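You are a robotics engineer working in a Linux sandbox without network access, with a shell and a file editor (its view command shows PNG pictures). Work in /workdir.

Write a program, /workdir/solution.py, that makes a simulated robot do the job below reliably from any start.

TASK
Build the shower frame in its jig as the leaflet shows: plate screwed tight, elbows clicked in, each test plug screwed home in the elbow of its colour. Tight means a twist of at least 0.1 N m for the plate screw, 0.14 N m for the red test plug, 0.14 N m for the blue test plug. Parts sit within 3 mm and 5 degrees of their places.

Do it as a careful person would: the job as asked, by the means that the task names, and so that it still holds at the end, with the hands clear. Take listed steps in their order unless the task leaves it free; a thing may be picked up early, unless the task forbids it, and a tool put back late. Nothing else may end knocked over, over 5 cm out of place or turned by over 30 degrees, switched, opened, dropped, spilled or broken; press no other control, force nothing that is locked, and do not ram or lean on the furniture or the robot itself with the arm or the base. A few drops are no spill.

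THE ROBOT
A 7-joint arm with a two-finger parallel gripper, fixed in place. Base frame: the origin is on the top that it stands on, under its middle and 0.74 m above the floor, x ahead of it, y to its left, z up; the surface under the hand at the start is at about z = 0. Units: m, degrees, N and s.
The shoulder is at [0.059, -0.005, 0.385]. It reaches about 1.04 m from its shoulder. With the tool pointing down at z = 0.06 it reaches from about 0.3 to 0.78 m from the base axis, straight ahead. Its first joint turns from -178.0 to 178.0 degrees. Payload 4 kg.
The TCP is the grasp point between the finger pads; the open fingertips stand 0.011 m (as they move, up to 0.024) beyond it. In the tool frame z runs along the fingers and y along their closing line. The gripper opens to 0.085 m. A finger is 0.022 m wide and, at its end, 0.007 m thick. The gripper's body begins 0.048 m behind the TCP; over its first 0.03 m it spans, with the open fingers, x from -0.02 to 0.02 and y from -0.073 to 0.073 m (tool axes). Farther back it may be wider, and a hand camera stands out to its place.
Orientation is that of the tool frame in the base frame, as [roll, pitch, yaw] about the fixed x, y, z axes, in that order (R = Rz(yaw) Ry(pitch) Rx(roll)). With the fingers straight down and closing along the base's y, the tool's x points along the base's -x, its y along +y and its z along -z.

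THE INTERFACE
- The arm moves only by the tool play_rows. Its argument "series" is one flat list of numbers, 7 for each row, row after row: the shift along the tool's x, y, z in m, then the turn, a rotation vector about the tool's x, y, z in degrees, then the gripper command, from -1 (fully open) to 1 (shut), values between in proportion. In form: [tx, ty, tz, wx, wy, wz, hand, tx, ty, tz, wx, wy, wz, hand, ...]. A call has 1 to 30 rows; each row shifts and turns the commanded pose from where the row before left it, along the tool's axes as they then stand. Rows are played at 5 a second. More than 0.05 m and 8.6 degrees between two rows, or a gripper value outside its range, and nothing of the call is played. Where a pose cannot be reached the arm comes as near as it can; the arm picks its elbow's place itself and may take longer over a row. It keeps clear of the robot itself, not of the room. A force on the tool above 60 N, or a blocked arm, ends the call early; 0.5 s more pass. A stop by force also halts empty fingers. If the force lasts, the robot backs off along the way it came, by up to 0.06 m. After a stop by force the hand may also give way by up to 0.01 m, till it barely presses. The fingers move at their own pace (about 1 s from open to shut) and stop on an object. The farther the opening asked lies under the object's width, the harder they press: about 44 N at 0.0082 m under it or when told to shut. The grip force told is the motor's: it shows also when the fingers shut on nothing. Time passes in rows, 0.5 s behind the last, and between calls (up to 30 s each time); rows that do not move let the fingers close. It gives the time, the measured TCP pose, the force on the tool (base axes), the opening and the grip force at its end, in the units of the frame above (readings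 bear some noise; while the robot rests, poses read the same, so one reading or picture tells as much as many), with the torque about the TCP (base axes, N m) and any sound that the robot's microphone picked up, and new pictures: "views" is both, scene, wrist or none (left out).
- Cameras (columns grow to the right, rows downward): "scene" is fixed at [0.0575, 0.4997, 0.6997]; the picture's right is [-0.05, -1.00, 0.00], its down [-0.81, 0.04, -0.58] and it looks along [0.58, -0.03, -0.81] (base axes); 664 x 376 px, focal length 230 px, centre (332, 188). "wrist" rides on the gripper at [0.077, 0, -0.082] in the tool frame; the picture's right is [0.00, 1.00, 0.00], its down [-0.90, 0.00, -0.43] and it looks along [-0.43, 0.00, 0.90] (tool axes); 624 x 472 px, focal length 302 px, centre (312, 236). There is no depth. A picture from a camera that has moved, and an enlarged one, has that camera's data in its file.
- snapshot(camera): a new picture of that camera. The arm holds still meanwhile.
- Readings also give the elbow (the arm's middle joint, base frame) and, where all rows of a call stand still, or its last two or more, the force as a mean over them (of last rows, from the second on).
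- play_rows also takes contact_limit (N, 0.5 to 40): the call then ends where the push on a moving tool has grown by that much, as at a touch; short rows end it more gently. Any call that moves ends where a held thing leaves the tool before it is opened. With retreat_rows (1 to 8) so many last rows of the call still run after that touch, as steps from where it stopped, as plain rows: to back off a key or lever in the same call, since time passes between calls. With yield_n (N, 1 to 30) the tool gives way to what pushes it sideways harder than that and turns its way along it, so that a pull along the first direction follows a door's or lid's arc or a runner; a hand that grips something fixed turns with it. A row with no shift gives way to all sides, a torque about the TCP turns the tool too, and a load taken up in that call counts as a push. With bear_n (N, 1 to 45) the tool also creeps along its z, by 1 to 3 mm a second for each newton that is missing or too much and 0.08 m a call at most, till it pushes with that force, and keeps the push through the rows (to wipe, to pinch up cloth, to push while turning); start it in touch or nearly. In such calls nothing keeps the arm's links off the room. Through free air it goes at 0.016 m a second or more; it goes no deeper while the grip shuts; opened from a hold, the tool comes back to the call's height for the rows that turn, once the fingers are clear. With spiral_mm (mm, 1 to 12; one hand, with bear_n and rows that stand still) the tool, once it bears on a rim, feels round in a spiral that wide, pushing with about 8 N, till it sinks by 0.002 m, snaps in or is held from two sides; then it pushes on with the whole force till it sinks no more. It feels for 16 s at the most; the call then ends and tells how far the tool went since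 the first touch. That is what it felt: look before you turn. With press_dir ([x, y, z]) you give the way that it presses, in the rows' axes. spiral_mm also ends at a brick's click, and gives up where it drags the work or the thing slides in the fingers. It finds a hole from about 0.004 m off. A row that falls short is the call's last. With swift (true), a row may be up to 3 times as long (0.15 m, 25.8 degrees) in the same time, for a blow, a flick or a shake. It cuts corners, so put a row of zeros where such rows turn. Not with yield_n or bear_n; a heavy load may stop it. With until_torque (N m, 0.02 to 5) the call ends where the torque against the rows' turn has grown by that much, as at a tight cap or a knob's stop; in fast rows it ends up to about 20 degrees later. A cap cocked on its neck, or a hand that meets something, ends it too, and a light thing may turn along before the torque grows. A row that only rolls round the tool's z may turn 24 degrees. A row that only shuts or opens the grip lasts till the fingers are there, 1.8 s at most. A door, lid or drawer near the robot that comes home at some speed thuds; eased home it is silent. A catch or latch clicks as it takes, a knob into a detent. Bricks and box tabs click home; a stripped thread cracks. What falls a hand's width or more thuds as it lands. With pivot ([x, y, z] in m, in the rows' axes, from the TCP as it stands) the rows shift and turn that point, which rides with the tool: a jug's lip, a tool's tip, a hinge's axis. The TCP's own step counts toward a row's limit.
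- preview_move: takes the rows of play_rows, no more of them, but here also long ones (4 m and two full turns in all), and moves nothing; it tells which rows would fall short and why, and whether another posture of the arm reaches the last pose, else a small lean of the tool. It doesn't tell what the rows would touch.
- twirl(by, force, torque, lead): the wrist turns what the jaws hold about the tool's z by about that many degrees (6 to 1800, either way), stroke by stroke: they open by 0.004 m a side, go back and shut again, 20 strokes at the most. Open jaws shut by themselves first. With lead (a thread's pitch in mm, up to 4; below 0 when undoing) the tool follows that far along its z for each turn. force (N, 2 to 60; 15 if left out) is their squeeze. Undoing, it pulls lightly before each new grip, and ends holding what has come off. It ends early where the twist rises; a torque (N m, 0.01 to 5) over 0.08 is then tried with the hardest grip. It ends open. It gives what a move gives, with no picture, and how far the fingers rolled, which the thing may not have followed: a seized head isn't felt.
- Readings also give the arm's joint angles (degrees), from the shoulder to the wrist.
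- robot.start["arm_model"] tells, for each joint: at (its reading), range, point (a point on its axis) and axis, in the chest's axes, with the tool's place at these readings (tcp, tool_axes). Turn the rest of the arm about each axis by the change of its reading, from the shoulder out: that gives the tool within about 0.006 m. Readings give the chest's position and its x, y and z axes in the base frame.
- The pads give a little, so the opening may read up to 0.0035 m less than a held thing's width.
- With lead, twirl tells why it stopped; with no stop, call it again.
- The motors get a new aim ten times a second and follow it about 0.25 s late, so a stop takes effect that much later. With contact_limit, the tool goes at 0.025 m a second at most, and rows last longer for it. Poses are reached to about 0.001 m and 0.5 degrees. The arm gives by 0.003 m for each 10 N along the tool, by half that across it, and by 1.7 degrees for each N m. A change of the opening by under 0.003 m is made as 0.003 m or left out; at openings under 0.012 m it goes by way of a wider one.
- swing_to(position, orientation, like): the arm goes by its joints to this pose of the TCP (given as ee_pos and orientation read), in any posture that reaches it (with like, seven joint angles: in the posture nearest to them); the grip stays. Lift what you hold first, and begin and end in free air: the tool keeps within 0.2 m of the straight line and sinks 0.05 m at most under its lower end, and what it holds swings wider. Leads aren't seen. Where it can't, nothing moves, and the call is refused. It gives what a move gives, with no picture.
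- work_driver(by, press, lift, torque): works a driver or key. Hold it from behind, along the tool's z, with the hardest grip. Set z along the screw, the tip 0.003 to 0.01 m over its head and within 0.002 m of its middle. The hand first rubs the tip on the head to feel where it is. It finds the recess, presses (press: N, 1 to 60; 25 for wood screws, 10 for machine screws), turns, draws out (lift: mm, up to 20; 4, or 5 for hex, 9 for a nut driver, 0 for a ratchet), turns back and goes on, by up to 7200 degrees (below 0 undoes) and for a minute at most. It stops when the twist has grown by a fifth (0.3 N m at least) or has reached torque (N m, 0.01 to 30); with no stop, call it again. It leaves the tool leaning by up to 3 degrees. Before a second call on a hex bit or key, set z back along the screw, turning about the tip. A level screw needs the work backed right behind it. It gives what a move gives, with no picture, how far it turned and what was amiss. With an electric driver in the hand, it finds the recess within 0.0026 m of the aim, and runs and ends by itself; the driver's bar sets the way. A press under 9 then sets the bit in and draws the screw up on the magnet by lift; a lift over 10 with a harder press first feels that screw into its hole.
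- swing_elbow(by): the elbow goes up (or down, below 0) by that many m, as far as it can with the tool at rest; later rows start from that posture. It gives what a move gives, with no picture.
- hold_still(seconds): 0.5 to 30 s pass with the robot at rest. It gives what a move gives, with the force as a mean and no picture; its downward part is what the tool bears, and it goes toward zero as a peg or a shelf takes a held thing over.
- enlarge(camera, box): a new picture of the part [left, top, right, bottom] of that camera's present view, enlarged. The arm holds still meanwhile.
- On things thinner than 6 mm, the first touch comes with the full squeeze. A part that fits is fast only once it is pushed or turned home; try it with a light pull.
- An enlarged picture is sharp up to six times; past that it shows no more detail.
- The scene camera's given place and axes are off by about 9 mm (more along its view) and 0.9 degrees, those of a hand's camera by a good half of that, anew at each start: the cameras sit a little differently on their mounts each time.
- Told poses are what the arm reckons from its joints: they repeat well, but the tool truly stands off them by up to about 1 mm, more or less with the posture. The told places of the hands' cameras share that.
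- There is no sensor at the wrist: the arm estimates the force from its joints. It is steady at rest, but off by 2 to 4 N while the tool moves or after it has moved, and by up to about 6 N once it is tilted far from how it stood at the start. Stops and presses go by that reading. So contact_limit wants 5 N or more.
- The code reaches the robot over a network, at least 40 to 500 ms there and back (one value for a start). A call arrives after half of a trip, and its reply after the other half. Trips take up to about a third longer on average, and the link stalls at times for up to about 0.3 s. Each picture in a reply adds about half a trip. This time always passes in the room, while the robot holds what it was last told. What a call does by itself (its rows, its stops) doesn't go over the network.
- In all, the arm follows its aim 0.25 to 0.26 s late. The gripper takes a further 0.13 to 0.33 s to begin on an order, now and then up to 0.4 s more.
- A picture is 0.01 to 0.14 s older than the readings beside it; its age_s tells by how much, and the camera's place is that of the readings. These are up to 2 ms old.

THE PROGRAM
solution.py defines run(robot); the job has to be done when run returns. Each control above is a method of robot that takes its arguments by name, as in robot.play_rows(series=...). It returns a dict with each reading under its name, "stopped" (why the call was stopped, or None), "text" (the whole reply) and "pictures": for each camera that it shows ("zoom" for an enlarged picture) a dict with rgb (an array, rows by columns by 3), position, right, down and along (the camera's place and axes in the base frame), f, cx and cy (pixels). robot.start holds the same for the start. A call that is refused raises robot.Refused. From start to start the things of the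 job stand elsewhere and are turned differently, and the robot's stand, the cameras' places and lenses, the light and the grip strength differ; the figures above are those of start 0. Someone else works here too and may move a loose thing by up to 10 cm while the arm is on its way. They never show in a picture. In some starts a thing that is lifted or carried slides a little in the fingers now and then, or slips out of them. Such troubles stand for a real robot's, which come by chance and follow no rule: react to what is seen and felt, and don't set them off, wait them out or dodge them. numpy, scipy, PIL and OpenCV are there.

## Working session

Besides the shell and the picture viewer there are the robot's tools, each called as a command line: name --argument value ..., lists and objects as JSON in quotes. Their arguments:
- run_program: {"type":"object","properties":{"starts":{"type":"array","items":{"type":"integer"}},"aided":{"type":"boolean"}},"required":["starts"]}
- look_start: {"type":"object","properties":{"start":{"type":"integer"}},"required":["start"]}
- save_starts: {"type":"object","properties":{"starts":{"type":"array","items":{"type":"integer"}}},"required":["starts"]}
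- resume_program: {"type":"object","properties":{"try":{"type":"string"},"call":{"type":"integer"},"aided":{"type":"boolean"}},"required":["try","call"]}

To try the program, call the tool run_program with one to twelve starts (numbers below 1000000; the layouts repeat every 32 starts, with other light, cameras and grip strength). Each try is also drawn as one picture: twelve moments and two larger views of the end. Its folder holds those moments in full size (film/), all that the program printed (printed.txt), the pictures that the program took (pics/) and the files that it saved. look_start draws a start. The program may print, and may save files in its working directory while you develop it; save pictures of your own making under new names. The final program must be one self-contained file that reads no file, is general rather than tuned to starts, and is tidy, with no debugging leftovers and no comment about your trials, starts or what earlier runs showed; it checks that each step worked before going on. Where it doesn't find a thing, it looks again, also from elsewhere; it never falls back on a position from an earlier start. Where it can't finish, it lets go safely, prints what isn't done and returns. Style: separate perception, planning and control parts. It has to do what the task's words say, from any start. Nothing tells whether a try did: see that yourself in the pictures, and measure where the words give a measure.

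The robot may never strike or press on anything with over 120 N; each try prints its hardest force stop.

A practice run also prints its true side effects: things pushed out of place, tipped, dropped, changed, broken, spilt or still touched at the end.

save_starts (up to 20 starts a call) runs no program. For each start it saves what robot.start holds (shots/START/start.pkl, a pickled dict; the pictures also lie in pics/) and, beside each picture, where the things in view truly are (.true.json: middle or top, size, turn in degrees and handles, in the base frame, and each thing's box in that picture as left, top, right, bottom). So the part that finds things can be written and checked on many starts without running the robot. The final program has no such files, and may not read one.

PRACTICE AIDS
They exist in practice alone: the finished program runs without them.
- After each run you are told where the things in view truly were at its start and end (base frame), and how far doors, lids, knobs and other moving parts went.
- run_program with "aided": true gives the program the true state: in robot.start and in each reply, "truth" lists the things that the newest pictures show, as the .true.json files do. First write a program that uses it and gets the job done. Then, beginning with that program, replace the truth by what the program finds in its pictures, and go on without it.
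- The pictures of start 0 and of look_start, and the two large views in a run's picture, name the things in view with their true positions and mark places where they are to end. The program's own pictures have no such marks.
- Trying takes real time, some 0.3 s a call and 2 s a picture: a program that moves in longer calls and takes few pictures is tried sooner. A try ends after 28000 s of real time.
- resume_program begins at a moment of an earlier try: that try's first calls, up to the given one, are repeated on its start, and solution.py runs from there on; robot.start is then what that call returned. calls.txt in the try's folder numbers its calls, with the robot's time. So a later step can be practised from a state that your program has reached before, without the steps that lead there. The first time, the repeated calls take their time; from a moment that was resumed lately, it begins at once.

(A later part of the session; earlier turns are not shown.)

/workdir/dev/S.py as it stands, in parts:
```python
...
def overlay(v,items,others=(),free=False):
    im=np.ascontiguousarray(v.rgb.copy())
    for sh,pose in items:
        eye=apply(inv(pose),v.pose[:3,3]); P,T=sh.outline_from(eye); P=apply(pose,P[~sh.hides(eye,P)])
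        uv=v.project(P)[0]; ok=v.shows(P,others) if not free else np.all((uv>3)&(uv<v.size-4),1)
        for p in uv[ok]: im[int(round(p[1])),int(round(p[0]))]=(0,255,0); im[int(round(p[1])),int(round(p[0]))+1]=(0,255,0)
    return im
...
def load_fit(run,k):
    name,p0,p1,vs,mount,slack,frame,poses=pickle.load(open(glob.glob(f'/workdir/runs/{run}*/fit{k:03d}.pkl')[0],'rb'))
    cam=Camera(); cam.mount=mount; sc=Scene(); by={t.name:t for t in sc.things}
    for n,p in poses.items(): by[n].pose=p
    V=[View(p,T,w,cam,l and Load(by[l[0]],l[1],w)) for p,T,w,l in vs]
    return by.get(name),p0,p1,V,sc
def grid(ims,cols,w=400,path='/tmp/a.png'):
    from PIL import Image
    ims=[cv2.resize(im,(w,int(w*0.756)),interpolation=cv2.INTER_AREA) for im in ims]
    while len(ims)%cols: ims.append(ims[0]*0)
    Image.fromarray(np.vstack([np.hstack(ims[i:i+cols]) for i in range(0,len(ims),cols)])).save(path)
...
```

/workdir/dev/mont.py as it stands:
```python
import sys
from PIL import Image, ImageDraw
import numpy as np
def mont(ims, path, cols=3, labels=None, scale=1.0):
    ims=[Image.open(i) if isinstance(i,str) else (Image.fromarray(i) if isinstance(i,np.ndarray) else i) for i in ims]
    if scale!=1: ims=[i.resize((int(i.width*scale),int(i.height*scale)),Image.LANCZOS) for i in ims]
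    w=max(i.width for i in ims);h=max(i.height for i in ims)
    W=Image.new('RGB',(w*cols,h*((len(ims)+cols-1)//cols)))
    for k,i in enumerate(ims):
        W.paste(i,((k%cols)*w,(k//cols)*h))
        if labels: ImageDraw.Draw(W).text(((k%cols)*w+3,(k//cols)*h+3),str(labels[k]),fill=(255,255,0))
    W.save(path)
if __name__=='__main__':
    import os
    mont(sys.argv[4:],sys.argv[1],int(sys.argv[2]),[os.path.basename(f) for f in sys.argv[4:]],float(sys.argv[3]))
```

run_program --starts '[145,146,147,149,150,152,153,154,155,156]' --aided true

```text
start 145: the program ran to its end; ended at 1236 s after 470 calls; force stops 0; side effects: sf stud1 is still touched; picture: runs/045_start145/film.png
truly, at the start (base frame, m): housed stud middle [0.392, 0.673, 0.032], turned 41.0 degrees; housed stud middle [0.29, -0.075, 0.032], turned 3.0 degrees; drilled noggin middle [0.399, 0.526, 0.016], turned -1.0 degrees; clip noggin middle [0.319, 0.413, 0.029], turned -4.0 degrees; mixer plate middle [0.467, 0.22, 0.01], turned -85.0 degrees; plate screw middle [0.574, -0.085, 0.004], turned -21.0 degrees; red elbow tail middle [0.262, -0.219, 0.02], turned -93.0 degrees; red test plug middle [0.438, -0.218, 0.019], turned -159.0 degrees; plate screw middle [0.498, -0.034, 0.004], turned -152.0 degrees; blue elbow tail middle [0.249, -0.14, 0.02], turned -90.0 degrees; blue test plug middle [0.448, -0.058, 0.019], turned -69.0 degrees; leaflet middle [0.634, 0.165, 0.133], turned -90.0 degrees
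truly, at the end (base frame, m): housed stud middle [0.392, 0.673, 0.032], turned 41.0 degrees; housed stud middle [0.123, 0.668, 0.02], turned 176.0 degrees; drilled noggin middle [0.399, 0.526, 0.016], turned -1.0 degrees; clip noggin middle [0.319, 0.413, 0.029], turned -4.0 degrees; mixer plate middle [0.467, 0.22, 0.01], turned -85.0 degrees; red elbow tail middle [0.262, -0.219, 0.02], turned -93.0 degrees; red test plug middle [0.438, -0.218, 0.019], turned -159.0 degrees; blue elbow tail middle [0.249, -0.14, 0.02], turned -90.0 degrees; blue test plug middle [0.541, -0.234, 0.013], turned -34.0 degrees
DROP first stud [0.31 0.02 0.15] [-46.   6.   2.]
right stud in the jig: the first stud has left the fingers
right stud in the jig: found no way to take the first stud
right stud in the jig: found no way to take the first stud
right stud in the jig: the fingers closed to 67 mm on the first stud
right stud in the jig: the fingers closed to 66 mm on the first stud
right stud in the jig: the fingers closed to 66 mm on the first stud
right stud in the jig: the fingers closed to 66 mm on the first stud
<run_path>.Trouble: GAVE UP right stud in the jig

start 146: the program ran to its end; ended at 314 s after 115 calls; force stops 0; side effects: sf stud1 is still touched; picture: runs/045_start146/film.png
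truly, at the start (base frame, m): housed stud middle [0.146, 0.693, 0.032], turned -171.0 degrees; housed stud middle [0.257, -0.001, 0.032], turned -7.0 degrees; drilled noggin middle [0.244, 0.573, 0.016], turned 15.0 degrees; clip noggin middle [0.307, 0.439, 0.029], turned 7.0 degrees; mixer plate middle [0.494, 0.25, 0.01], turned -89.0 degrees; plate screw middle [0.438, -0.143, 0.004], turned -11.0 degrees; red elbow tail middle [0.575, -0.159, 0.02], turned 178.0 degrees; red test plug middle [0.51, -0.108, 0.019], turned -119.0 degrees; plate screw middle [0.521, -0.036, 0.004], turned -82.0 degrees; blue elbow tail middle [0.261, -0.124, 0.02], turned -66.0 degrees; blue test plug middle [0.449, -0.012, 0.019], turned -109.0 degrees; leaflet middle [0.634, 0.215, 0.133], turned -90.0 degrees
truly, at the end (base frame, m): housed stud middle [0.146, 0.693, 0.032], turned -171.0 degrees; housed stud middle [0.118, -0.292, 0.031], turned -55.0 degrees; drilled noggin middle [0.244, 0.573, 0.016], turned 15.0 degrees; clip noggin middle [0.307, 0.439, 0.029], turned 7.0 degrees; mixer plate middle [0.494, 0.25, 0.01], turned -89.0 degrees; red elbow tail middle [0.575, -0.159, 0.02], turned 178.0 degrees; red test plug middle [0.51, -0.108, 0.019], turned -119.0 degrees; blue elbow tail middle [0.259, -0.125, 0.02], turned -66.0 degrees; blue test plug middle [0.449, -0.012, 0.019], turned -109.0 degrees; orange screwdriver middle [0.401, -0.273, 0.015], turned 39.0 degrees
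DROP second stud [0.28 0.02 0.15] [42. 21.  7.]
right stud in the jig: the second stud has left the fingers
right stud in the jig: found no free way for the hand
right stud in the jig: found no free way for the hand
right stud in the jig: found no free way for the hand
right stud in the jig: found no free way for the hand
right stud in the jig: found no free way for the hand
right stud in the jig: found no free way for the hand
<run_path>.Trouble: GAVE UP right stud in the jig

start 147: the program ran to its end; ended at 2006 s after 867 calls; force stops 0; side effects: none; picture: runs/045_start147/film.png
truly, at the start (base frame, m): housed stud middle [0.33, 0.56, 0.032], turned 142.0 degrees; housed stud middle [0.233, -0.186, 0.032], turned 3.0 degrees; drilled noggin middle [0.399, 0.403, 0.016], turned -7.0 degrees; clip noggin middle [0.342, 0.303, 0.029], turned -5.0 degrees; mixer plate middle [0.488, 0.139, 0.01], turned -88.0 degrees; red elbow tail middle [0.202, -0.301, 0.02], turned -91.0 degrees; red test plug middle [0.468, -0.4, 0.019], turned -130.0 degrees; blue elbow tail middle [0.269, -0.245, 0.02], turned -90.0 degrees; blue test plug middle [0.496, -0.195, 0.019], turned -132.0 degrees; leaflet middle [0.634, 0.065, 0.133], turned -90.0 degrees
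truly, at the end (base frame, m): housed stud middle [0.296, 0.201, 0.047], turned 0.0 degrees; housed stud middle [0.296, -0.069, 0.047], turned 180.0 degrees; drilled noggin middle [0.357, 0.066, 0.062], turned 90.0 degrees; clip noggin middle [0.237, 0.066, 0.075], turned -90.0 degrees; mixer plate middle [0.357, 0.066, 0.088], turned -90.0 degrees; plate screw middle [0.385, -0.144, 0.004], turned 10.0 degrees; red elbow tail middle [0.276, 0.14, 0.101], turned -90.0 degrees; red test plug middle [0.357, 0.141, 0.134], turned 1.0 degrees; plate screw middle [0.578, -0.256, 0.004], turned 28.0 degrees; blue elbow tail middle [0.276, -0.009, 0.101], turned -90.0 degrees; blue test plug middle [0.357, -0.009, 0.134], turned -1.0 degrees; leaflet middle [0.644, 0.063, 0.133], turned -93.0 degrees
DROP second stud [ 0.26 -0.15  0.19] [49. -5. -1.]
right stud in the jig: the second stud has left the fingers
DROP drilled noggin [0.45 0.16 0.19] [-5.  5.  4.]
drilled noggin on the studs: the drilled noggin has left the fingers
drilled noggin on the studs: the drilled noggin has left the fingers
DROP red elbow [ 0.32 -0.12  0.17] [-33.   4.  -4.]
red elbow clicked in: the red elbow has left the fingers
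DROP red test plug [0.41 0.1  0.2 ] [19. -7. -3.]
red test plug in its elbow: the red test plug has left the fingers
red test plug in its elbow: the fingers closed to 34 mm on the red test plug
red test plug in its elbow: the fingers closed to 34 mm on the red test plug
red test plug in its elbow: the fingers closed to 34 mm on the red test plug
red test plug in its elbow: the fingers closed to 34 mm on the red test plug
red test plug in its elbow: the fingers closed to 35 mm on the red test plug
DROP blue test plug [ 0.49 -0.17  0.2 ] [ 5. -7.  4.]
blue test plug in its elbow: the blue test plug has left the fingers
BUILT

start 149: the program ran to its end; ended at 755 s after 341 calls; force stops 0; side effects: none; picture: runs/045_start149/film.png
truly, at the start (base frame, m): housed stud middle [0.594, 0.326, 0.032], turned -17.0 degrees; housed stud middle [0.216, -0.261, 0.032], turned -39.0 degrees; drilled noggin middle [0.58, 0.184, 0.016], turned -45.0 degrees; clip noggin middle [0.458, 0.197, 0.029], turned -42.0 degrees; mixer plate middle [0.497, -0.087, 0.01], turned -129.0 degrees; plate screw middle [0.325, -0.474, 0.004], turned -2.0 degrees; red elbow tail middle [-0.001, -0.243, 0.02], turned -135.0 degrees; red test plug middle [0.186, -0.36, 0.019], turned 105.0 degrees; plate screw middle [0.171, -0.418, 0.004], turned -175.0 degrees; blue elbow tail middle [0.083, -0.247, 0.02], turned -133.0 degrees; blue test plug middle [0.298, -0.253, 0.019], turned -37.0 degrees
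truly, at the end (base frame, m): housed stud middle [0.422, 0.074, 0.047], turned 135.0 degrees; housed stud middle [0.231, -0.117, 0.047], turned -45.0 degrees; drilled noggin middle [0.369, -0.064, 0.062], turned 45.0 degrees; clip noggin middle [0.284, 0.021, 0.075], turned 45.0 degrees; mixer plate middle [0.371, -0.056, 0.088], turned -123.0 degrees; plate screw middle [0.325, -0.474, 0.004], turned -2.0 degrees; red elbow tail middle [-0.001, -0.243, 0.02], turned -135.0 degrees; red test plug middle [0.186, -0.36, 0.019], turned 105.0 degrees; plate screw middle [0.171, -0.418, 0.004], turned -175.0 degrees; blue elbow tail middle [0.083, -0.247, 0.02], turned -133.0 degrees; blue test plug middle [0.298, -0.253, 0.019], turned -37.0 degrees; leaflet middle [0.561, -0.264, 0.133], turned -135.0 degrees
DROP first stud [0.56 0.21 0.15] [32. -5.  1.]
left stud in the jig: the first stud has left the fingers
DROP clip noggin [0.44 0.18 0.15] [-8. -1. -1.]
clip noggin on the studs: the clip noggin has left the fingers
mixer plate square: the mixer plate doesn't show on its noggin
mixer plate square: the mixer plate doesn't show on its noggin
mixer plate square: the mixer plate doesn't show on its noggin
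mixer plate square: the mixer plate doesn't show on its noggin
mixer plate square: the mixer plate doesn't show on its noggin
mixer plate square: the mixer plate doesn't show on its noggin
mixer plate square: the mixer plate doesn't show on its noggin
<run_path>.Trouble: GAVE UP mixer plate square

start 150: the program ran to its end; ended at 3377 s after 1223 calls; force stops 0; side effects: none; picture: runs/045_start150/film.png
truly, at the start (base frame, m): housed stud middle [0.255, 0.508, 0.032], turned -1.0 degrees; housed stud middle [0.26, -0.167, 0.032], turned 7.0 degrees; drilled noggin middle [0.409, 0.371, 0.016], turned 9.0 degrees; clip noggin middle [0.247, 0.281, 0.029], turned 0.0 degrees; mixer plate middle [0.493, 0.132, 0.01], turned -89.0 degrees; plate screw middle [0.449, 0.001, 0.004], turned -53.0 degrees; red elbow tail middle [0.458, -0.362, 0.02], turned -180.0 degrees; red test plug middle [0.633, -0.233, 0.019], turned 53.0 degrees; plate screw middle [0.54, -0.198, 0.004], turned 17.0 degrees; blue elbow tail middle [0.281, -0.272, 0.02], turned -69.0 degrees; blue test plug middle [0.421, -0.198, 0.019], turned -16.0 degrees; leaflet middle [0.634, 0.065, 0.133], turned -90.0 degrees
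truly, at the end (base frame, m): housed stud middle [0.296, 0.201, 0.047], turned 180.0 degrees; housed stud middle [0.296, -0.07, 0.047], turned -1.0 degrees; drilled noggin middle [0.356, 0.065, 0.062], turned 90.0 degrees; clip noggin middle [0.236, 0.066, 0.075], turned -90.0 degrees; mixer plate middle [0.357, 0.065, 0.088], turned -90.0 degrees; red elbow tail middle [0.276, 0.141, 0.101], turned -90.0 degrees; red test plug middle [0.357, 0.14, 0.134], turned -179.0 degrees; blue elbow tail middle [0.276, -0.009, 0.101], turned -90.0 degrees; blue test plug middle [0.446, -0.477, 0.013], turned 37.0 degrees
DROP first stud [0.32 0.38 0.15] [ 42. -15.   7.]
left stud in the jig: the first stud has left the fingers
left stud in the jig: the first stud has left the fingers
DROP drilled noggin [0.45 0.22 0.15] [4. 1. 2.]
drilled noggin on the studs: the drilled noggin has left the fingers
clip noggin on the studs: the clip noggin stays 18 mm over its seat
clip noggin on the studs: the clip noggin has left the fingers
DROP red elbow [ 0.49 -0.25  0.16] [33. -8. -1.]
red elbow clicked in: the red elbow has left the fingers
DROP red test plug [0.44 0.11 0.23] [-26.  -5.   1.]
red test plug in its elbow: the red test plug has left the fingers
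red test plug in its elbow: can't find the red test plug
DROP blue test plug [ 0.4 -0.1  0.2] [-6. 17. -2.]
blue test plug in its elbow: the blue test plug has left the fingers
blue test plug in its elbow: can't find the blue test plug
blue test plug in its elbow: can't find the blue test plug
blue test plug in its elbow: can't find the blue test plug
blue test plug in its elbow: can't find the blue test plug
blue test plug in its elbow: can't find the blue test plug
blue test plug in its elbow: can't find the blue test plug
<run_path>.Trouble: GAVE UP blue test plug in its elbow

start 152: the program ran to its end; ended at 3426 s after 1063 calls; force stops 0; side effects: none; picture: runs/045_start152/film.png
truly, at the start (base frame, m): housed stud middle [0.117, 0.359, 0.032], turned 94.0 degrees; housed stud middle [0.179, -0.271, 0.032], turned 3.0 degrees; drilled noggin middle [0.345, 0.309, 0.016], turned -7.0 degrees; clip noggin middle [0.269, 0.183, 0.029], turned -4.0 degrees; mixer plate middle [0.463, 0.006, 0.01], turned -86.0 degrees; plate screw middle [0.512, -0.222, 0.004], turned 47.0 degrees; red elbow tail middle [0.239, -0.417, 0.02], turned -93.0 degrees; red test plug middle [0.443, -0.28, 0.019], turned -61.0 degrees; plate screw middle [0.509, -0.261, 0.004], turned 159.0 degrees; blue elbow tail middle [0.287, -0.332, 0.02], turned -90.0 degrees; blue test plug middle [0.48, -0.346, 0.019], turned 44.0 degrees; orange screwdriver middle [0.42, -0.516, 0.015], turned -3.0 degrees; leaflet middle [0.635, -0.005, 0.133], turned -90.0 degrees
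truly, at the end (base frame, m): housed stud middle [0.117, 0.359, 0.032], turned 94.0 degrees; housed stud middle [0.563, 0.43, 0.019], turned 131.0 degrees; drilled noggin middle [0.345, 0.309, 0.016], turned -7.0 degrees; clip noggin middle [0.269, 0.183, 0.029], turned -4.0 degrees; mixer plate middle [0.463, 0.006, 0.01], turned -86.0 degrees; red elbow tail middle [0.239, -0.417, 0.02], turned -93.0 degrees; red test plug middle [0.443, -0.28, 0.019], turned -61.0 degrees; blue elbow tail middle [0.287, -0.332, 0.02], turned -90.0 degrees; leaflet middle [0.635, -0.005, 0.133], turned -90.0 degrees
DROP first stud [ 0.26 -0.19  0.15] [56. 32.  2.]
right stud in the jig: the first stud has left the fingers
right stud in the jig: found no way to take the first stud
right stud in the jig: found no way to take the first stud
right stud in the jig: found no way to take the first stud
right stud in the jig: found no way to take the first stud
right stud in the jig: found no way to take the first stud
right stud in the jig: found no way to take the first stud
<run_path>.Trouble: GAVE UP right stud in the jig

start 153: the program ran to its end; ended at 1319 s after 455 calls; force stops 0; side effects: none; picture: runs/045_start153/film.png
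truly, at the start (base frame, m): housed stud middle [0.391, 0.689, 0.032], turned -123.0 degrees; housed stud middle [0.246, -0.01, 0.032], turned 0.0 degrees; drilled noggin middle [0.289, 0.538, 0.016], turned 1.0 degrees; clip noggin middle [0.167, 0.44, 0.029], turned -3.0 degrees; mixer plate middle [0.482, 0.336, 0.01], turned -95.0 degrees; plate screw middle [0.435, 0.028, 0.004], turned -1.0 degrees; red elbow tail middle [0.309, -0.169, 0.02], turned -88.0 degrees; red test plug middle [0.565, -0.067, 0.019], turned 81.0 degrees; plate screw middle [0.449, -0.137, 0.004], turned -121.0 degrees; blue elbow tail middle [0.268, -0.089, 0.02], turned -84.0 degrees; blue test plug middle [0.582, -0.185, 0.019], turned 16.0 degrees; leaflet middle [0.634, 0.215, 0.133], turned -90.0 degrees; orange screwdriver middle [0.309, -0.271, 0.015], turned -11.0 degrees
truly, at the end (base frame, m): housed stud middle [0.391, 0.689, 0.032], turned -123.0 degrees; housed stud middle [0.065, 0.66, 0.019], turned -1.0 degrees; drilled noggin middle [0.289, 0.538, 0.016], turned 1.0 degrees; clip noggin middle [0.167, 0.44, 0.029], turned -3.0 degrees; mixer plate middle [0.482, 0.336, 0.01], turned -95.0 degrees; red elbow tail middle [0.309, -0.169, 0.02], turned -88.0 degrees; red test plug middle [0.565, -0.067, 0.019], turned 81.0 degrees; blue elbow tail middle [0.268, -0.089, 0.02], turned -84.0 degrees; blue test plug middle [0.582, -0.185, 0.019], turned 16.0 degrees
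DROP second stud [0.3  0.14 0.16] [-43.   1.   7.]
right stud in the jig: the second stud has left the fingers
right stud in the jig: found no way to take the second stud
right stud in the jig: found no place to look from
right stud in the jig: found no place to look from
right stud in the jig: found no place to look from
right stud in the jig: the second stud has left the fingers
right stud in the jig: found no way to take the second stud
<run_path>.Trouble: GAVE UP right stud in the jig

start 154: the program ran to its end; ended at 1354 s after 610 calls; force stops 0; side effects: none; picture: runs/045_start154/film.png
truly, at the start (base frame, m): housed stud middle [0.239, 0.38, 0.032], turned 9.0 degrees; housed stud middle [0.198, -0.271, 0.032], turned -10.0 degrees; drilled noggin middle [0.405, 0.283, 0.016], turned -2.0 degrees; clip noggin middle [0.289, 0.19, 0.029], turned 3.0 degrees; mixer plate middle [0.46, 0.033, 0.01], turned -84.0 degrees; plate screw middle [0.587, -0.288, 0.004], turned -13.0 degrees; red elbow tail middle [0.232, -0.417, 0.02], turned -99.0 degrees; red test plug middle [0.423, -0.296, 0.019], turned -16.0 degrees; plate screw middle [0.515, -0.187, 0.004], turned 3.0 degrees; blue elbow tail middle [0.286, -0.345, 0.02], turned -91.0 degrees; blue test plug middle [0.444, -0.39, 0.019], turned 80.0 degrees; leaflet middle [0.634, -0.035, 0.133], turned -90.0 degrees
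truly, at the end (base frame, m): housed stud middle [0.296, 0.101, 0.047], turned 0.0 degrees; housed stud middle [0.296, -0.169, 0.047], turned 0.0 degrees; drilled noggin middle [0.356, -0.035, 0.062], turned -90.0 degrees; clip noggin middle [0.237, -0.034, 0.075], turned -90.0 degrees; mixer plate middle [0.356, -0.035, 0.088], turned -90.0 degrees; plate screw middle [0.587, -0.289, 0.004], turned -64.0 degrees; red elbow tail middle [0.275, 0.041, 0.101], turned -90.0 degrees; red test plug middle [0.509, -0.164, 0.017], turned -88.0 degrees; plate screw middle [0.515, -0.187, 0.004], turned 3.0 degrees; blue elbow tail middle [0.275, -0.109, 0.101], turned -90.0 degrees; blue test plug middle [0.444, -0.39, 0.019], turned 80.0 degrees; leaflet middle [0.634, -0.035, 0.133], turned -90.0 degrees
DROP second stud [0.3  0.28 0.15] [-40.  -2.  -6.]
left stud in the jig: the second stud has left the fingers
DROP clip noggin [ 0.33 -0.02  0.16] [-9.  1.  2.]
clip noggin on the studs: the clip noggin has left the fingers
DROP red elbow [ 0.34 -0.08  0.16] [-39.  -8.  -2.]
red elbow clicked in: the red elbow has left the fingers
red elbow clicked in: the red elbow has left the fingers
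DROP red test plug [ 0.44 -0.12  0.21] [ 20. -12.  -5.]
red test plug in its elbow: the red test plug has left the fingers
red test plug in its elbow: found no way to take the red test plug
red test plug in its elbow: found no way to take the red test plug
red test plug in its elbow: found no way to take the red test plug
red test plug in its elbow: found no way to take the red test plug
red test plug in its elbow: found no way to take the red test plug
red test plug in its elbow: found no way to take the red test plug
<run_path>.Trouble: GAVE UP red test plug in its elbow

start 155: the program ran to its end; ended at 1474 s after 595 calls; force stops 0; side effects: none; picture: runs/045_start155/film.png
truly, at the start (base frame, m): housed stud middle [0.199, 0.714, 0.032], turned -114.0 degrees; housed stud middle [0.294, -0.004, 0.032], turned -2.0 degrees; drilled noggin middle [0.241, 0.56, 0.016], turned -1.0 degrees; clip noggin middle [0.222, 0.427, 0.029], turned 8.0 degrees; mixer plate middle [0.477, 0.261, 0.01], turned -93.0 degrees; plate screw middle [0.441, 0.077, 0.004], turned -152.0 degrees; red elbow tail middle [0.279, -0.154, 0.02], turned -104.0 degrees; red test plug middle [0.283, -0.071, 0.019], turned 168.0 degrees; plate screw middle [0.401, -0.106, 0.004], turned -152.0 degrees; blue elbow tail middle [0.513, -0.25, 0.02], turned 80.0 degrees; blue test plug middle [0.444, -0.164, 0.019], turned 125.0 degrees; orange screwdriver middle [0.284, -0.271, 0.015], turned -17.0 degrees; leaflet middle [0.631, 0.21, 0.133], turned -90.0 degrees
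truly, at the end (base frame, m): housed stud middle [0.296, 0.351, 0.047], turned 180.0 degrees; housed stud middle [0.296, 0.081, 0.047], turned -180.0 degrees; drilled noggin middle [0.356, 0.216, 0.062], turned -90.0 degrees; clip noggin middle [0.237, 0.216, 0.075], turned 90.0 degrees; mixer plate middle [0.356, 0.217, 0.088], turned -90.0 degrees; plate screw middle [0.441, 0.077, 0.004], turned -152.0 degrees; red elbow tail middle [0.413, 0.047, 0.062], turned -15.0 degrees; red test plug middle [0.322, -0.134, 0.013], turned 69.0 degrees; leaflet middle [0.631, 0.21, 0.133], turned -90.0 degrees
DROP second stud [0.31 0.05 0.15] [-49.   8.   5.]
right stud in the jig: the second stud has left the fingers
right stud in the jig: found no place to look from
right stud in the jig: found no place to look from
right stud in the jig: found no place to look from
DROP drilled noggin [0.32 0.47 0.14] [-3.  6.  3.]
drilled noggin on the studs: the drilled noggin has left the fingers
DROP red elbow [0.36 0.03 0.18] [35.  1. -2.]
red elbow clicked in: the red elbow has left the fingers
red elbow clicked in: can't find the red elbow
red elbow clicked in: can't find the red elbow
red elbow clicked in: can't find the red elbow
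red elbow clicked in: found no way to take the red elbow
red elbow clicked in: found no way to take the red elbow
red elbow clicked in: found no way to take the red elbow
<run_path>.Trouble: GAVE UP red elbow clicked in

start 156: the program ran to its end; ended at 407 s after 188 calls; force stops 0; side effects: none; picture: runs/045_start156/film.png
truly, at the start (base frame, m): housed stud middle [0.311, 0.581, 0.032], turned 39.0 degrees; housed stud middle [0.579, -0.234, 0.032], turned 72.0 degrees; drilled noggin middle [0.441, 0.437, 0.016], turned 177.0 degrees; clip noggin middle [0.313, 0.343, 0.029], turned -5.0 degrees; mixer plate middle [0.473, 0.183, 0.01], turned -97.0 degrees; red elbow tail middle [0.217, -0.279, 0.02], turned -90.0 degrees; red test plug middle [0.474, -0.136, 0.019], turned 145.0 degrees; plate screw middle [0.403, -0.106, 0.004], turned -42.0 degrees; blue elbow tail middle [0.181, -0.174, 0.02], turned -99.0 degrees; blue test plug middle [0.35, -0.113, 0.019], turned -51.0 degrees; leaflet middle [0.634, 0.115, 0.133], turned -90.0 degrees
truly, at the end (base frame, m): housed stud middle [0.296, 0.251, 0.047], turned 0.0 degrees; housed stud middle [0.296, -0.019, 0.047], turned 180.0 degrees; drilled noggin middle [0.53, 0.238, 0.025], turned -90.0 degrees; clip noggin middle [0.305, 0.344, 0.029], turned -6.0 degrees; mixer plate middle [0.472, 0.183, 0.01], turned -96.0 degrees; red elbow tail middle [0.217, -0.279, 0.02], turned -90.0 degrees; red test plug middle [0.474, -0.136, 0.019], turned 145.0 degrees; plate screw middle [0.403, -0.106, 0.004], turned -42.0 degrees; blue elbow tail middle [0.181, -0.174, 0.02], turned -99.0 degrees; blue test plug middle [0.35, -0.113, 0.019], turned -51.0 degrees;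 leaflet middle [0.648, 0.116, 0.133], turned -88.0 degrees
right stud in the jig: the second stud has left the fingers
DROP second stud [ 0.54 -0.13  0.21] [44.  0. -0.]
right stud in the jig: the second stud has left the fingers
DROP drilled noggin [0.47 0.25 0.22] [ 5. 18. -4.]
drilled noggin on the studs: the drilled noggin has left the fingers
drilled noggin on the studs: found no way to take the drilled noggin
drilled noggin on the studs: found no way to take the drilled noggin
drilled noggin on the studs: found no way to take the drilled noggin
drilled noggin on the studs: found no way to take the drilled noggin
drilled noggin on the studs: found no way to take the drilled noggin
drilled noggin on the studs: found no way to take the drilled noggin
<run_path>.Trouble: GAVE UP drilled noggin on the studs
```

```bash
cd /workdir; dev/L 045_start149 5 6 | cut -c1-165 | tail -22; dev/L 045_start149 10 | cut -c1-165 | head -8
```

```text
  #251 p 6  t585.0 [515.6,-101.9,52.6] [-179.8,0.0,51.6] F[2.8,0.3,1.2] w18.4 g0
 fit53 refit mixer plate s0.73 n571 (496.8 -86.4 -0.5 y-128.47 t0.0) d[-0.3   0.37  1.56][ 0.    0.   -0.03]
  #253 p 4  t587.1 [516.8,-102.0,55.0] [-179.9,-0.1,51.6] F[3.7,0.6,1.1] w18.4 g0
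  #254 p 8 {cl9} t589.6 [516.1,-102.1,28.8] [-179.9,-0.1,51.6] F[2.0,-1.8,2.1] w18.4 g0
  #255 p 1  t591.4 [516.1,-102.1,28.7] [-179.9,0.0,51.6] F[1.7,-1.7,2.1] w2.4 g51
  #256 p 5  t593.3 [516.3,-101.9,40.3] [180.0,0.0,51.6] F[1.6,0.0,-3.4] w2.4 g51
 fit54 weigh mixer plate s0.75 n344 d[ 0.27 -0.1  -0.18][-0.34  0.1   0.01]
  #258 p 6  t596.3 [516.1,-102.2,134.8] [180.0,0.0,51.6] F[3.2,-1.0,-2.6] w2.4 g51
  #259 swing_to 0 {'like': [-7,26,0,135,1,19,52]} t598.9 [344.3,-38.7,158.1] [-179.9,0.1,45.2] F[2.9,-1.4,-1.9] w2.4 g51
  #261 swing_to 0 {'like': [-14,33,0,127,1,20,58]} t600.9 [386.5,-81.0,134.0] [180.0,0.1,45.2] F[1.0,0.3,-2.8] w2.4 g50
  #262 p 5  t602.8 [386.5,-80.8,127.3] [179.8,0.1,45.2] F[1.8,0.1,-2.5] w2.4 g51
 fit55 weigh mixer plate s0.75 n344 d[ 0.03  0.   -0.19][0.15 0.03 0.01]
 fit56 refit drilled noggin s0.87 n278 (368.3 -63.4 47.3 y45.17 t0.0) d[-0.59  0.87  1.18][ 0.    0.   -0.02]
  #264 p 5  t605.4 [386.2,-81.2,113.9] [179.8,0.1,45.2] F[1.6,-0.1,-2.3] w2.4 g50
  #265 p 6 {cl10} t607.5 [386.5,-81.4,106.9] [180.0,-0.1,45.2] F[2.0,0.2,-1.3] w2.4 g51
  #266 p 1  t608.9 [386.2,-81.3,106.8] [179.9,-0.1,45.3] F[1.0,-0.5,1.7] w12.8 g0
  #267 p 6  t610.9 [385.8,-81.2,156.9] [179.9,-0.1,45.3] F[1.9,-1.1,-0.8] w12.8 g0
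  #268 p 1  t613.2 [385.9,-81.2,156.7] [179.9,0.0,45.3] F[1.9,-1.1,-0.7] w85.1 g0
  #269 swing_to 0 {'like': [-12,14,0,122,0,44,60]} t615.3 [372.7,-66.1,259.0] [179.8,0.0,48.2] F[1.4,-0.5,0.4] w85.1 g0
  #271 swing_to 0 {'like': [-12,13,0,123,0,44,-59]} t622.9 [364.4,-66.0,257.8] [-179.9,0.0,-71.4] F[0.3,-0.9,0.5] w85.1 g0
 fit57 refit mixer plate s0.83 n1783 (368.6 -63.7 77.0 y-134.75 t0.5) d[-0.04  0.33 -2.38][-0.44 -0.15  0.09]
  truth housed stud [0.422,0.074,0.047] 135.0 t0; housed stud [0.231,-0.117,0.047] -45.0 t0; drilled noggin [0.369,-0.064,0.062] 45.0 t0; clip noggin [0.284,0.021,0.
=== 10 mixer plate square (call 272,cpu 54)
  #273 p 5  t625.5 [360.5,-56.3,226.3] [-180.0,0.1,-71.9] F[2.2,-1.5,0.0] w85.1 g0
 fit58 refit mixer plate s0.68 n957 (368.4 -63.6 79.3 y-134.75 t0.0) d[ 0.1  -0.18  0.  ][ 0.    0.   -0.01]
 fit59 refit drilled noggin s0.83 n214 (369.6 -63.2 47.3 y45.09 t0.0) d[ 1.13 -0.75  0.  ][ 0.    0.   -0.08]
  #275 p 1  t627.5 [360.6,-56.4,226.3] [-180.0,0.1,-71.9] F[2.0,-1.3,0.0] w65.9 g0
  #276 swing_to 0 {'like': [-12,30,0,131,0,19,57]} t634.6 [368.2,-64.3,142.0] [179.9,0.2,45.0] F[0.8,-1.0,2.1] w65.9 g0
  #277 p 5  t636.4 [368.7,-64.0,132.6] [179.9,0.2,45.0] F[2.2,-0.4,0.7] w65.9 g0
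  #278 p 5  t638.3 [369.0,-64.3,122.3] [179.9,0.2,45.0] F[1.0,0.3,0.2] w65.9 g0
```

```bash
cd /workdir; dev/L 045_start149 10 | cut -c1-165 | sed -n 9,34p; grep -c "=== 10" runs/038*/log.txt | head -0; for f in runs/03[89]*/log.txt runs/045*/log.txt; do echo -n "$(grep -c 'w6[56]\.. g0' $f) "; done
```

```text
  #279 p 7 {cl8} t640.5 [368.6,-63.5,102.2] [-179.8,-0.2,45.0] F[1.0,-0.6,0.9] w65.9 g0
  #280 p 1  t643.4 [368.9,-63.5,102.2] [-180.0,0.0,45.0] F[1.2,-0.1,0.1] w52.0 g50
  #281 p 5  t645.2 [368.9,-63.5,102.2] [-180.0,0.0,45.0] F[1.2,0.0,0.0] w52.0 g50
  #282 p 1  t647.5 [369.6,-63.4,102.4] [-180.0,0.0,45.0] F[2.5,-0.2,0.2] w66.4 g0
  #283 p 5  t649.3 [369.9,-63.2,143.4] [179.9,0.0,45.0] F[0.7,-1.0,0.0] w66.4 g0
  #284 p 1  t651.0 [369.7,-63.2,143.0] [-180.0,0.0,45.0] F[0.7,-1.1,0.0] w85.1 g0
  #285 swing_to 0 {'like': [-13,17,0,126,0,37,62]} t652.9 [366.1,-73.7,226.6] [179.8,-0.1,48.3] F[1.1,-0.1,0.8] w85.1 g0
 fit60 refit mixer plate s0.21 n777 (367.6 -60.1 79.3 y-134.78 t0.0) d[-1.95 -3.03  0.  ][ 0.    0.   -0.03]
  #287 p 5  t655.4 [372.1,-66.7,254.7] [179.9,-0.1,48.3] F[1.9,-0.6,0.1] w85.1 g0
  #289 swing_to 0 {'like': [-13,14,0,123,0,43,1]} t659.9 [367.0,-68.2,254.2] [180.0,0.0,-11.6] F[2.4,-0.8,1.3] w85.1 g0
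  #291 swing_to 0 {'like': [-12,34,0,95,0,71,60]} t664.5 [427.3,-78.6,243.3] [-162.5,10.0,49.8] F[1.1,-0.9,1.2] w85.1 g0
 fit61 refit mixer plate s0.25 n2752 (376.4 -59.2 79.3 y-133.95 t0.0) d[-8.81  2.62  0.  ][0.  0.  0.8]
!!! mixer plate square: the mixer plate doesn't show on its noggin
  #293 swing_to 0 {'like': [-13,17,0,126,0,37,62]} t667.9 [366.1,-73.3,225.9] [-179.9,-0.1,48.2] F[2.2,-0.8,0.6] w85.1 g0
 fit62 refit mixer plate s0.20 n777 (364.8 -60.9 79.3 y-133.95 t0.0) d[ 0.64 -4.45  0.  ][0.  0.  0.8]
  #295 p 5  t670.4 [372.0,-67.0,255.0] [-179.9,-0.1,48.2] F[1.0,-0.4,0.8] w85.1 g0
  #297 swing_to 0 {'like': [-13,14,0,123,0,43,1]} t675.0 [367.4,-68.3,254.6] [-179.9,0.0,-11.6] F[0.7,-0.5,0.6] w85.1 g0
  #299 swing_to 0 {'like': [-12,34,0,95,0,71,60]} t679.5 [427.3,-78.9,243.3] [-162.3,9.9,50.0] F[0.9,-0.9,0.4] w85.1 g0
 fit63 refit mixer plate s0.25 n2754 (376.1 -59.4 79.3 y-134.15 t0.0) d[-8.47  2.53  0.  ][0.  0.  0.6]
!!! mixer plate square: the mixer plate doesn't show on its noggin
  #301 swing_to 0 {'like': [-13,17,0,126,0,37,62]} t683.0 [365.7,-74.0,225.7] [179.9,-0.2,48.5] F[1.9,-1.4,1.2] w85.1 g0
 fit64 refit mixer plate s0.20 n777 (364.5 -61.0 79.3 y-133.97 t0.0) d[ 0.9  -4.55  0.  ][0.   0.   0.78]
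  #303 p 5  t685.5 [372.4,-67.0,254.7] [179.9,-0.1,48.5] F[0.5,-2.5,-1.3] w85.1 g0
  #305 swing_to 0 {'like': [-13,14,0,123,0,43,1]} t690.0 [367.4,-68.2,254.3] [-179.9,-0.1,-11.3] F[1.7,0.1,-1.0] w85.1 g0
  #307 swing_to 0 {'like': [-12,34,0,95,0,71,60]} t694.6 [427.0,-78.4,243.6] [-162.4,9.8,49.9] F[0.8,-2.2,1.0] w85.1 g0
 fit65 refit mixer plate s0.24 n2754 (377.9 -58.3 79.3 y-134.02 t0.0) d[-10.47   3.04   0.  ][0.   0.   0.73]
10 5 22 10 10 21 10 11 16 5 11 0 10 5 11 15 21 0 10 0 0 10 17 15 0 0 9 10 5 
```

```bash
cd /workdir/dev; python - <<'E'
from S import *
ims=[]
for k in (58,60):
    t,p0,p1,V,sc=load_fit('045_start149',k); ims.append(overlay(V[0],[(t.shape,p0)]))
grid(ims,2,600)
E
grep -n "#28[0-6] " ../runs/045_start149/log.txt | cut -c1-250 | grep -o "#28. \|T\[.*" | paste - - 
```

```text
#280 	T[-0.09, 0.18, -0.09] w52.0 g50 q[-12, 37, 0, 132, 1, 11, 56] ez0.72
#281 	T[-0.09, 0.17, -0.09] w52.0 g50 q[-12, 37, 0, 132, 1, 11, 56] ez0.72
#282 	T[-0.06, 0.23, 0.0] w66.4 g0 q[-12, 37, 0, 132, 1, 11, 56] ez0.72
#283 	T[0.05, -0.03, -0.01] w66.4 g0 q[-12, 30, -1, 130, 1, 20, 56] ez0.75
#284 	T[0.05, -0.03, -0.01] w85.1 g0 q[-12, 30, -1, 130, 1, 20, 56] ez0.75
#285 	T[-0.04, -0.03, -0.17] w85.1 g0 q[-14, 17, -1, 126, 0, 37, 62] ez0.79
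```

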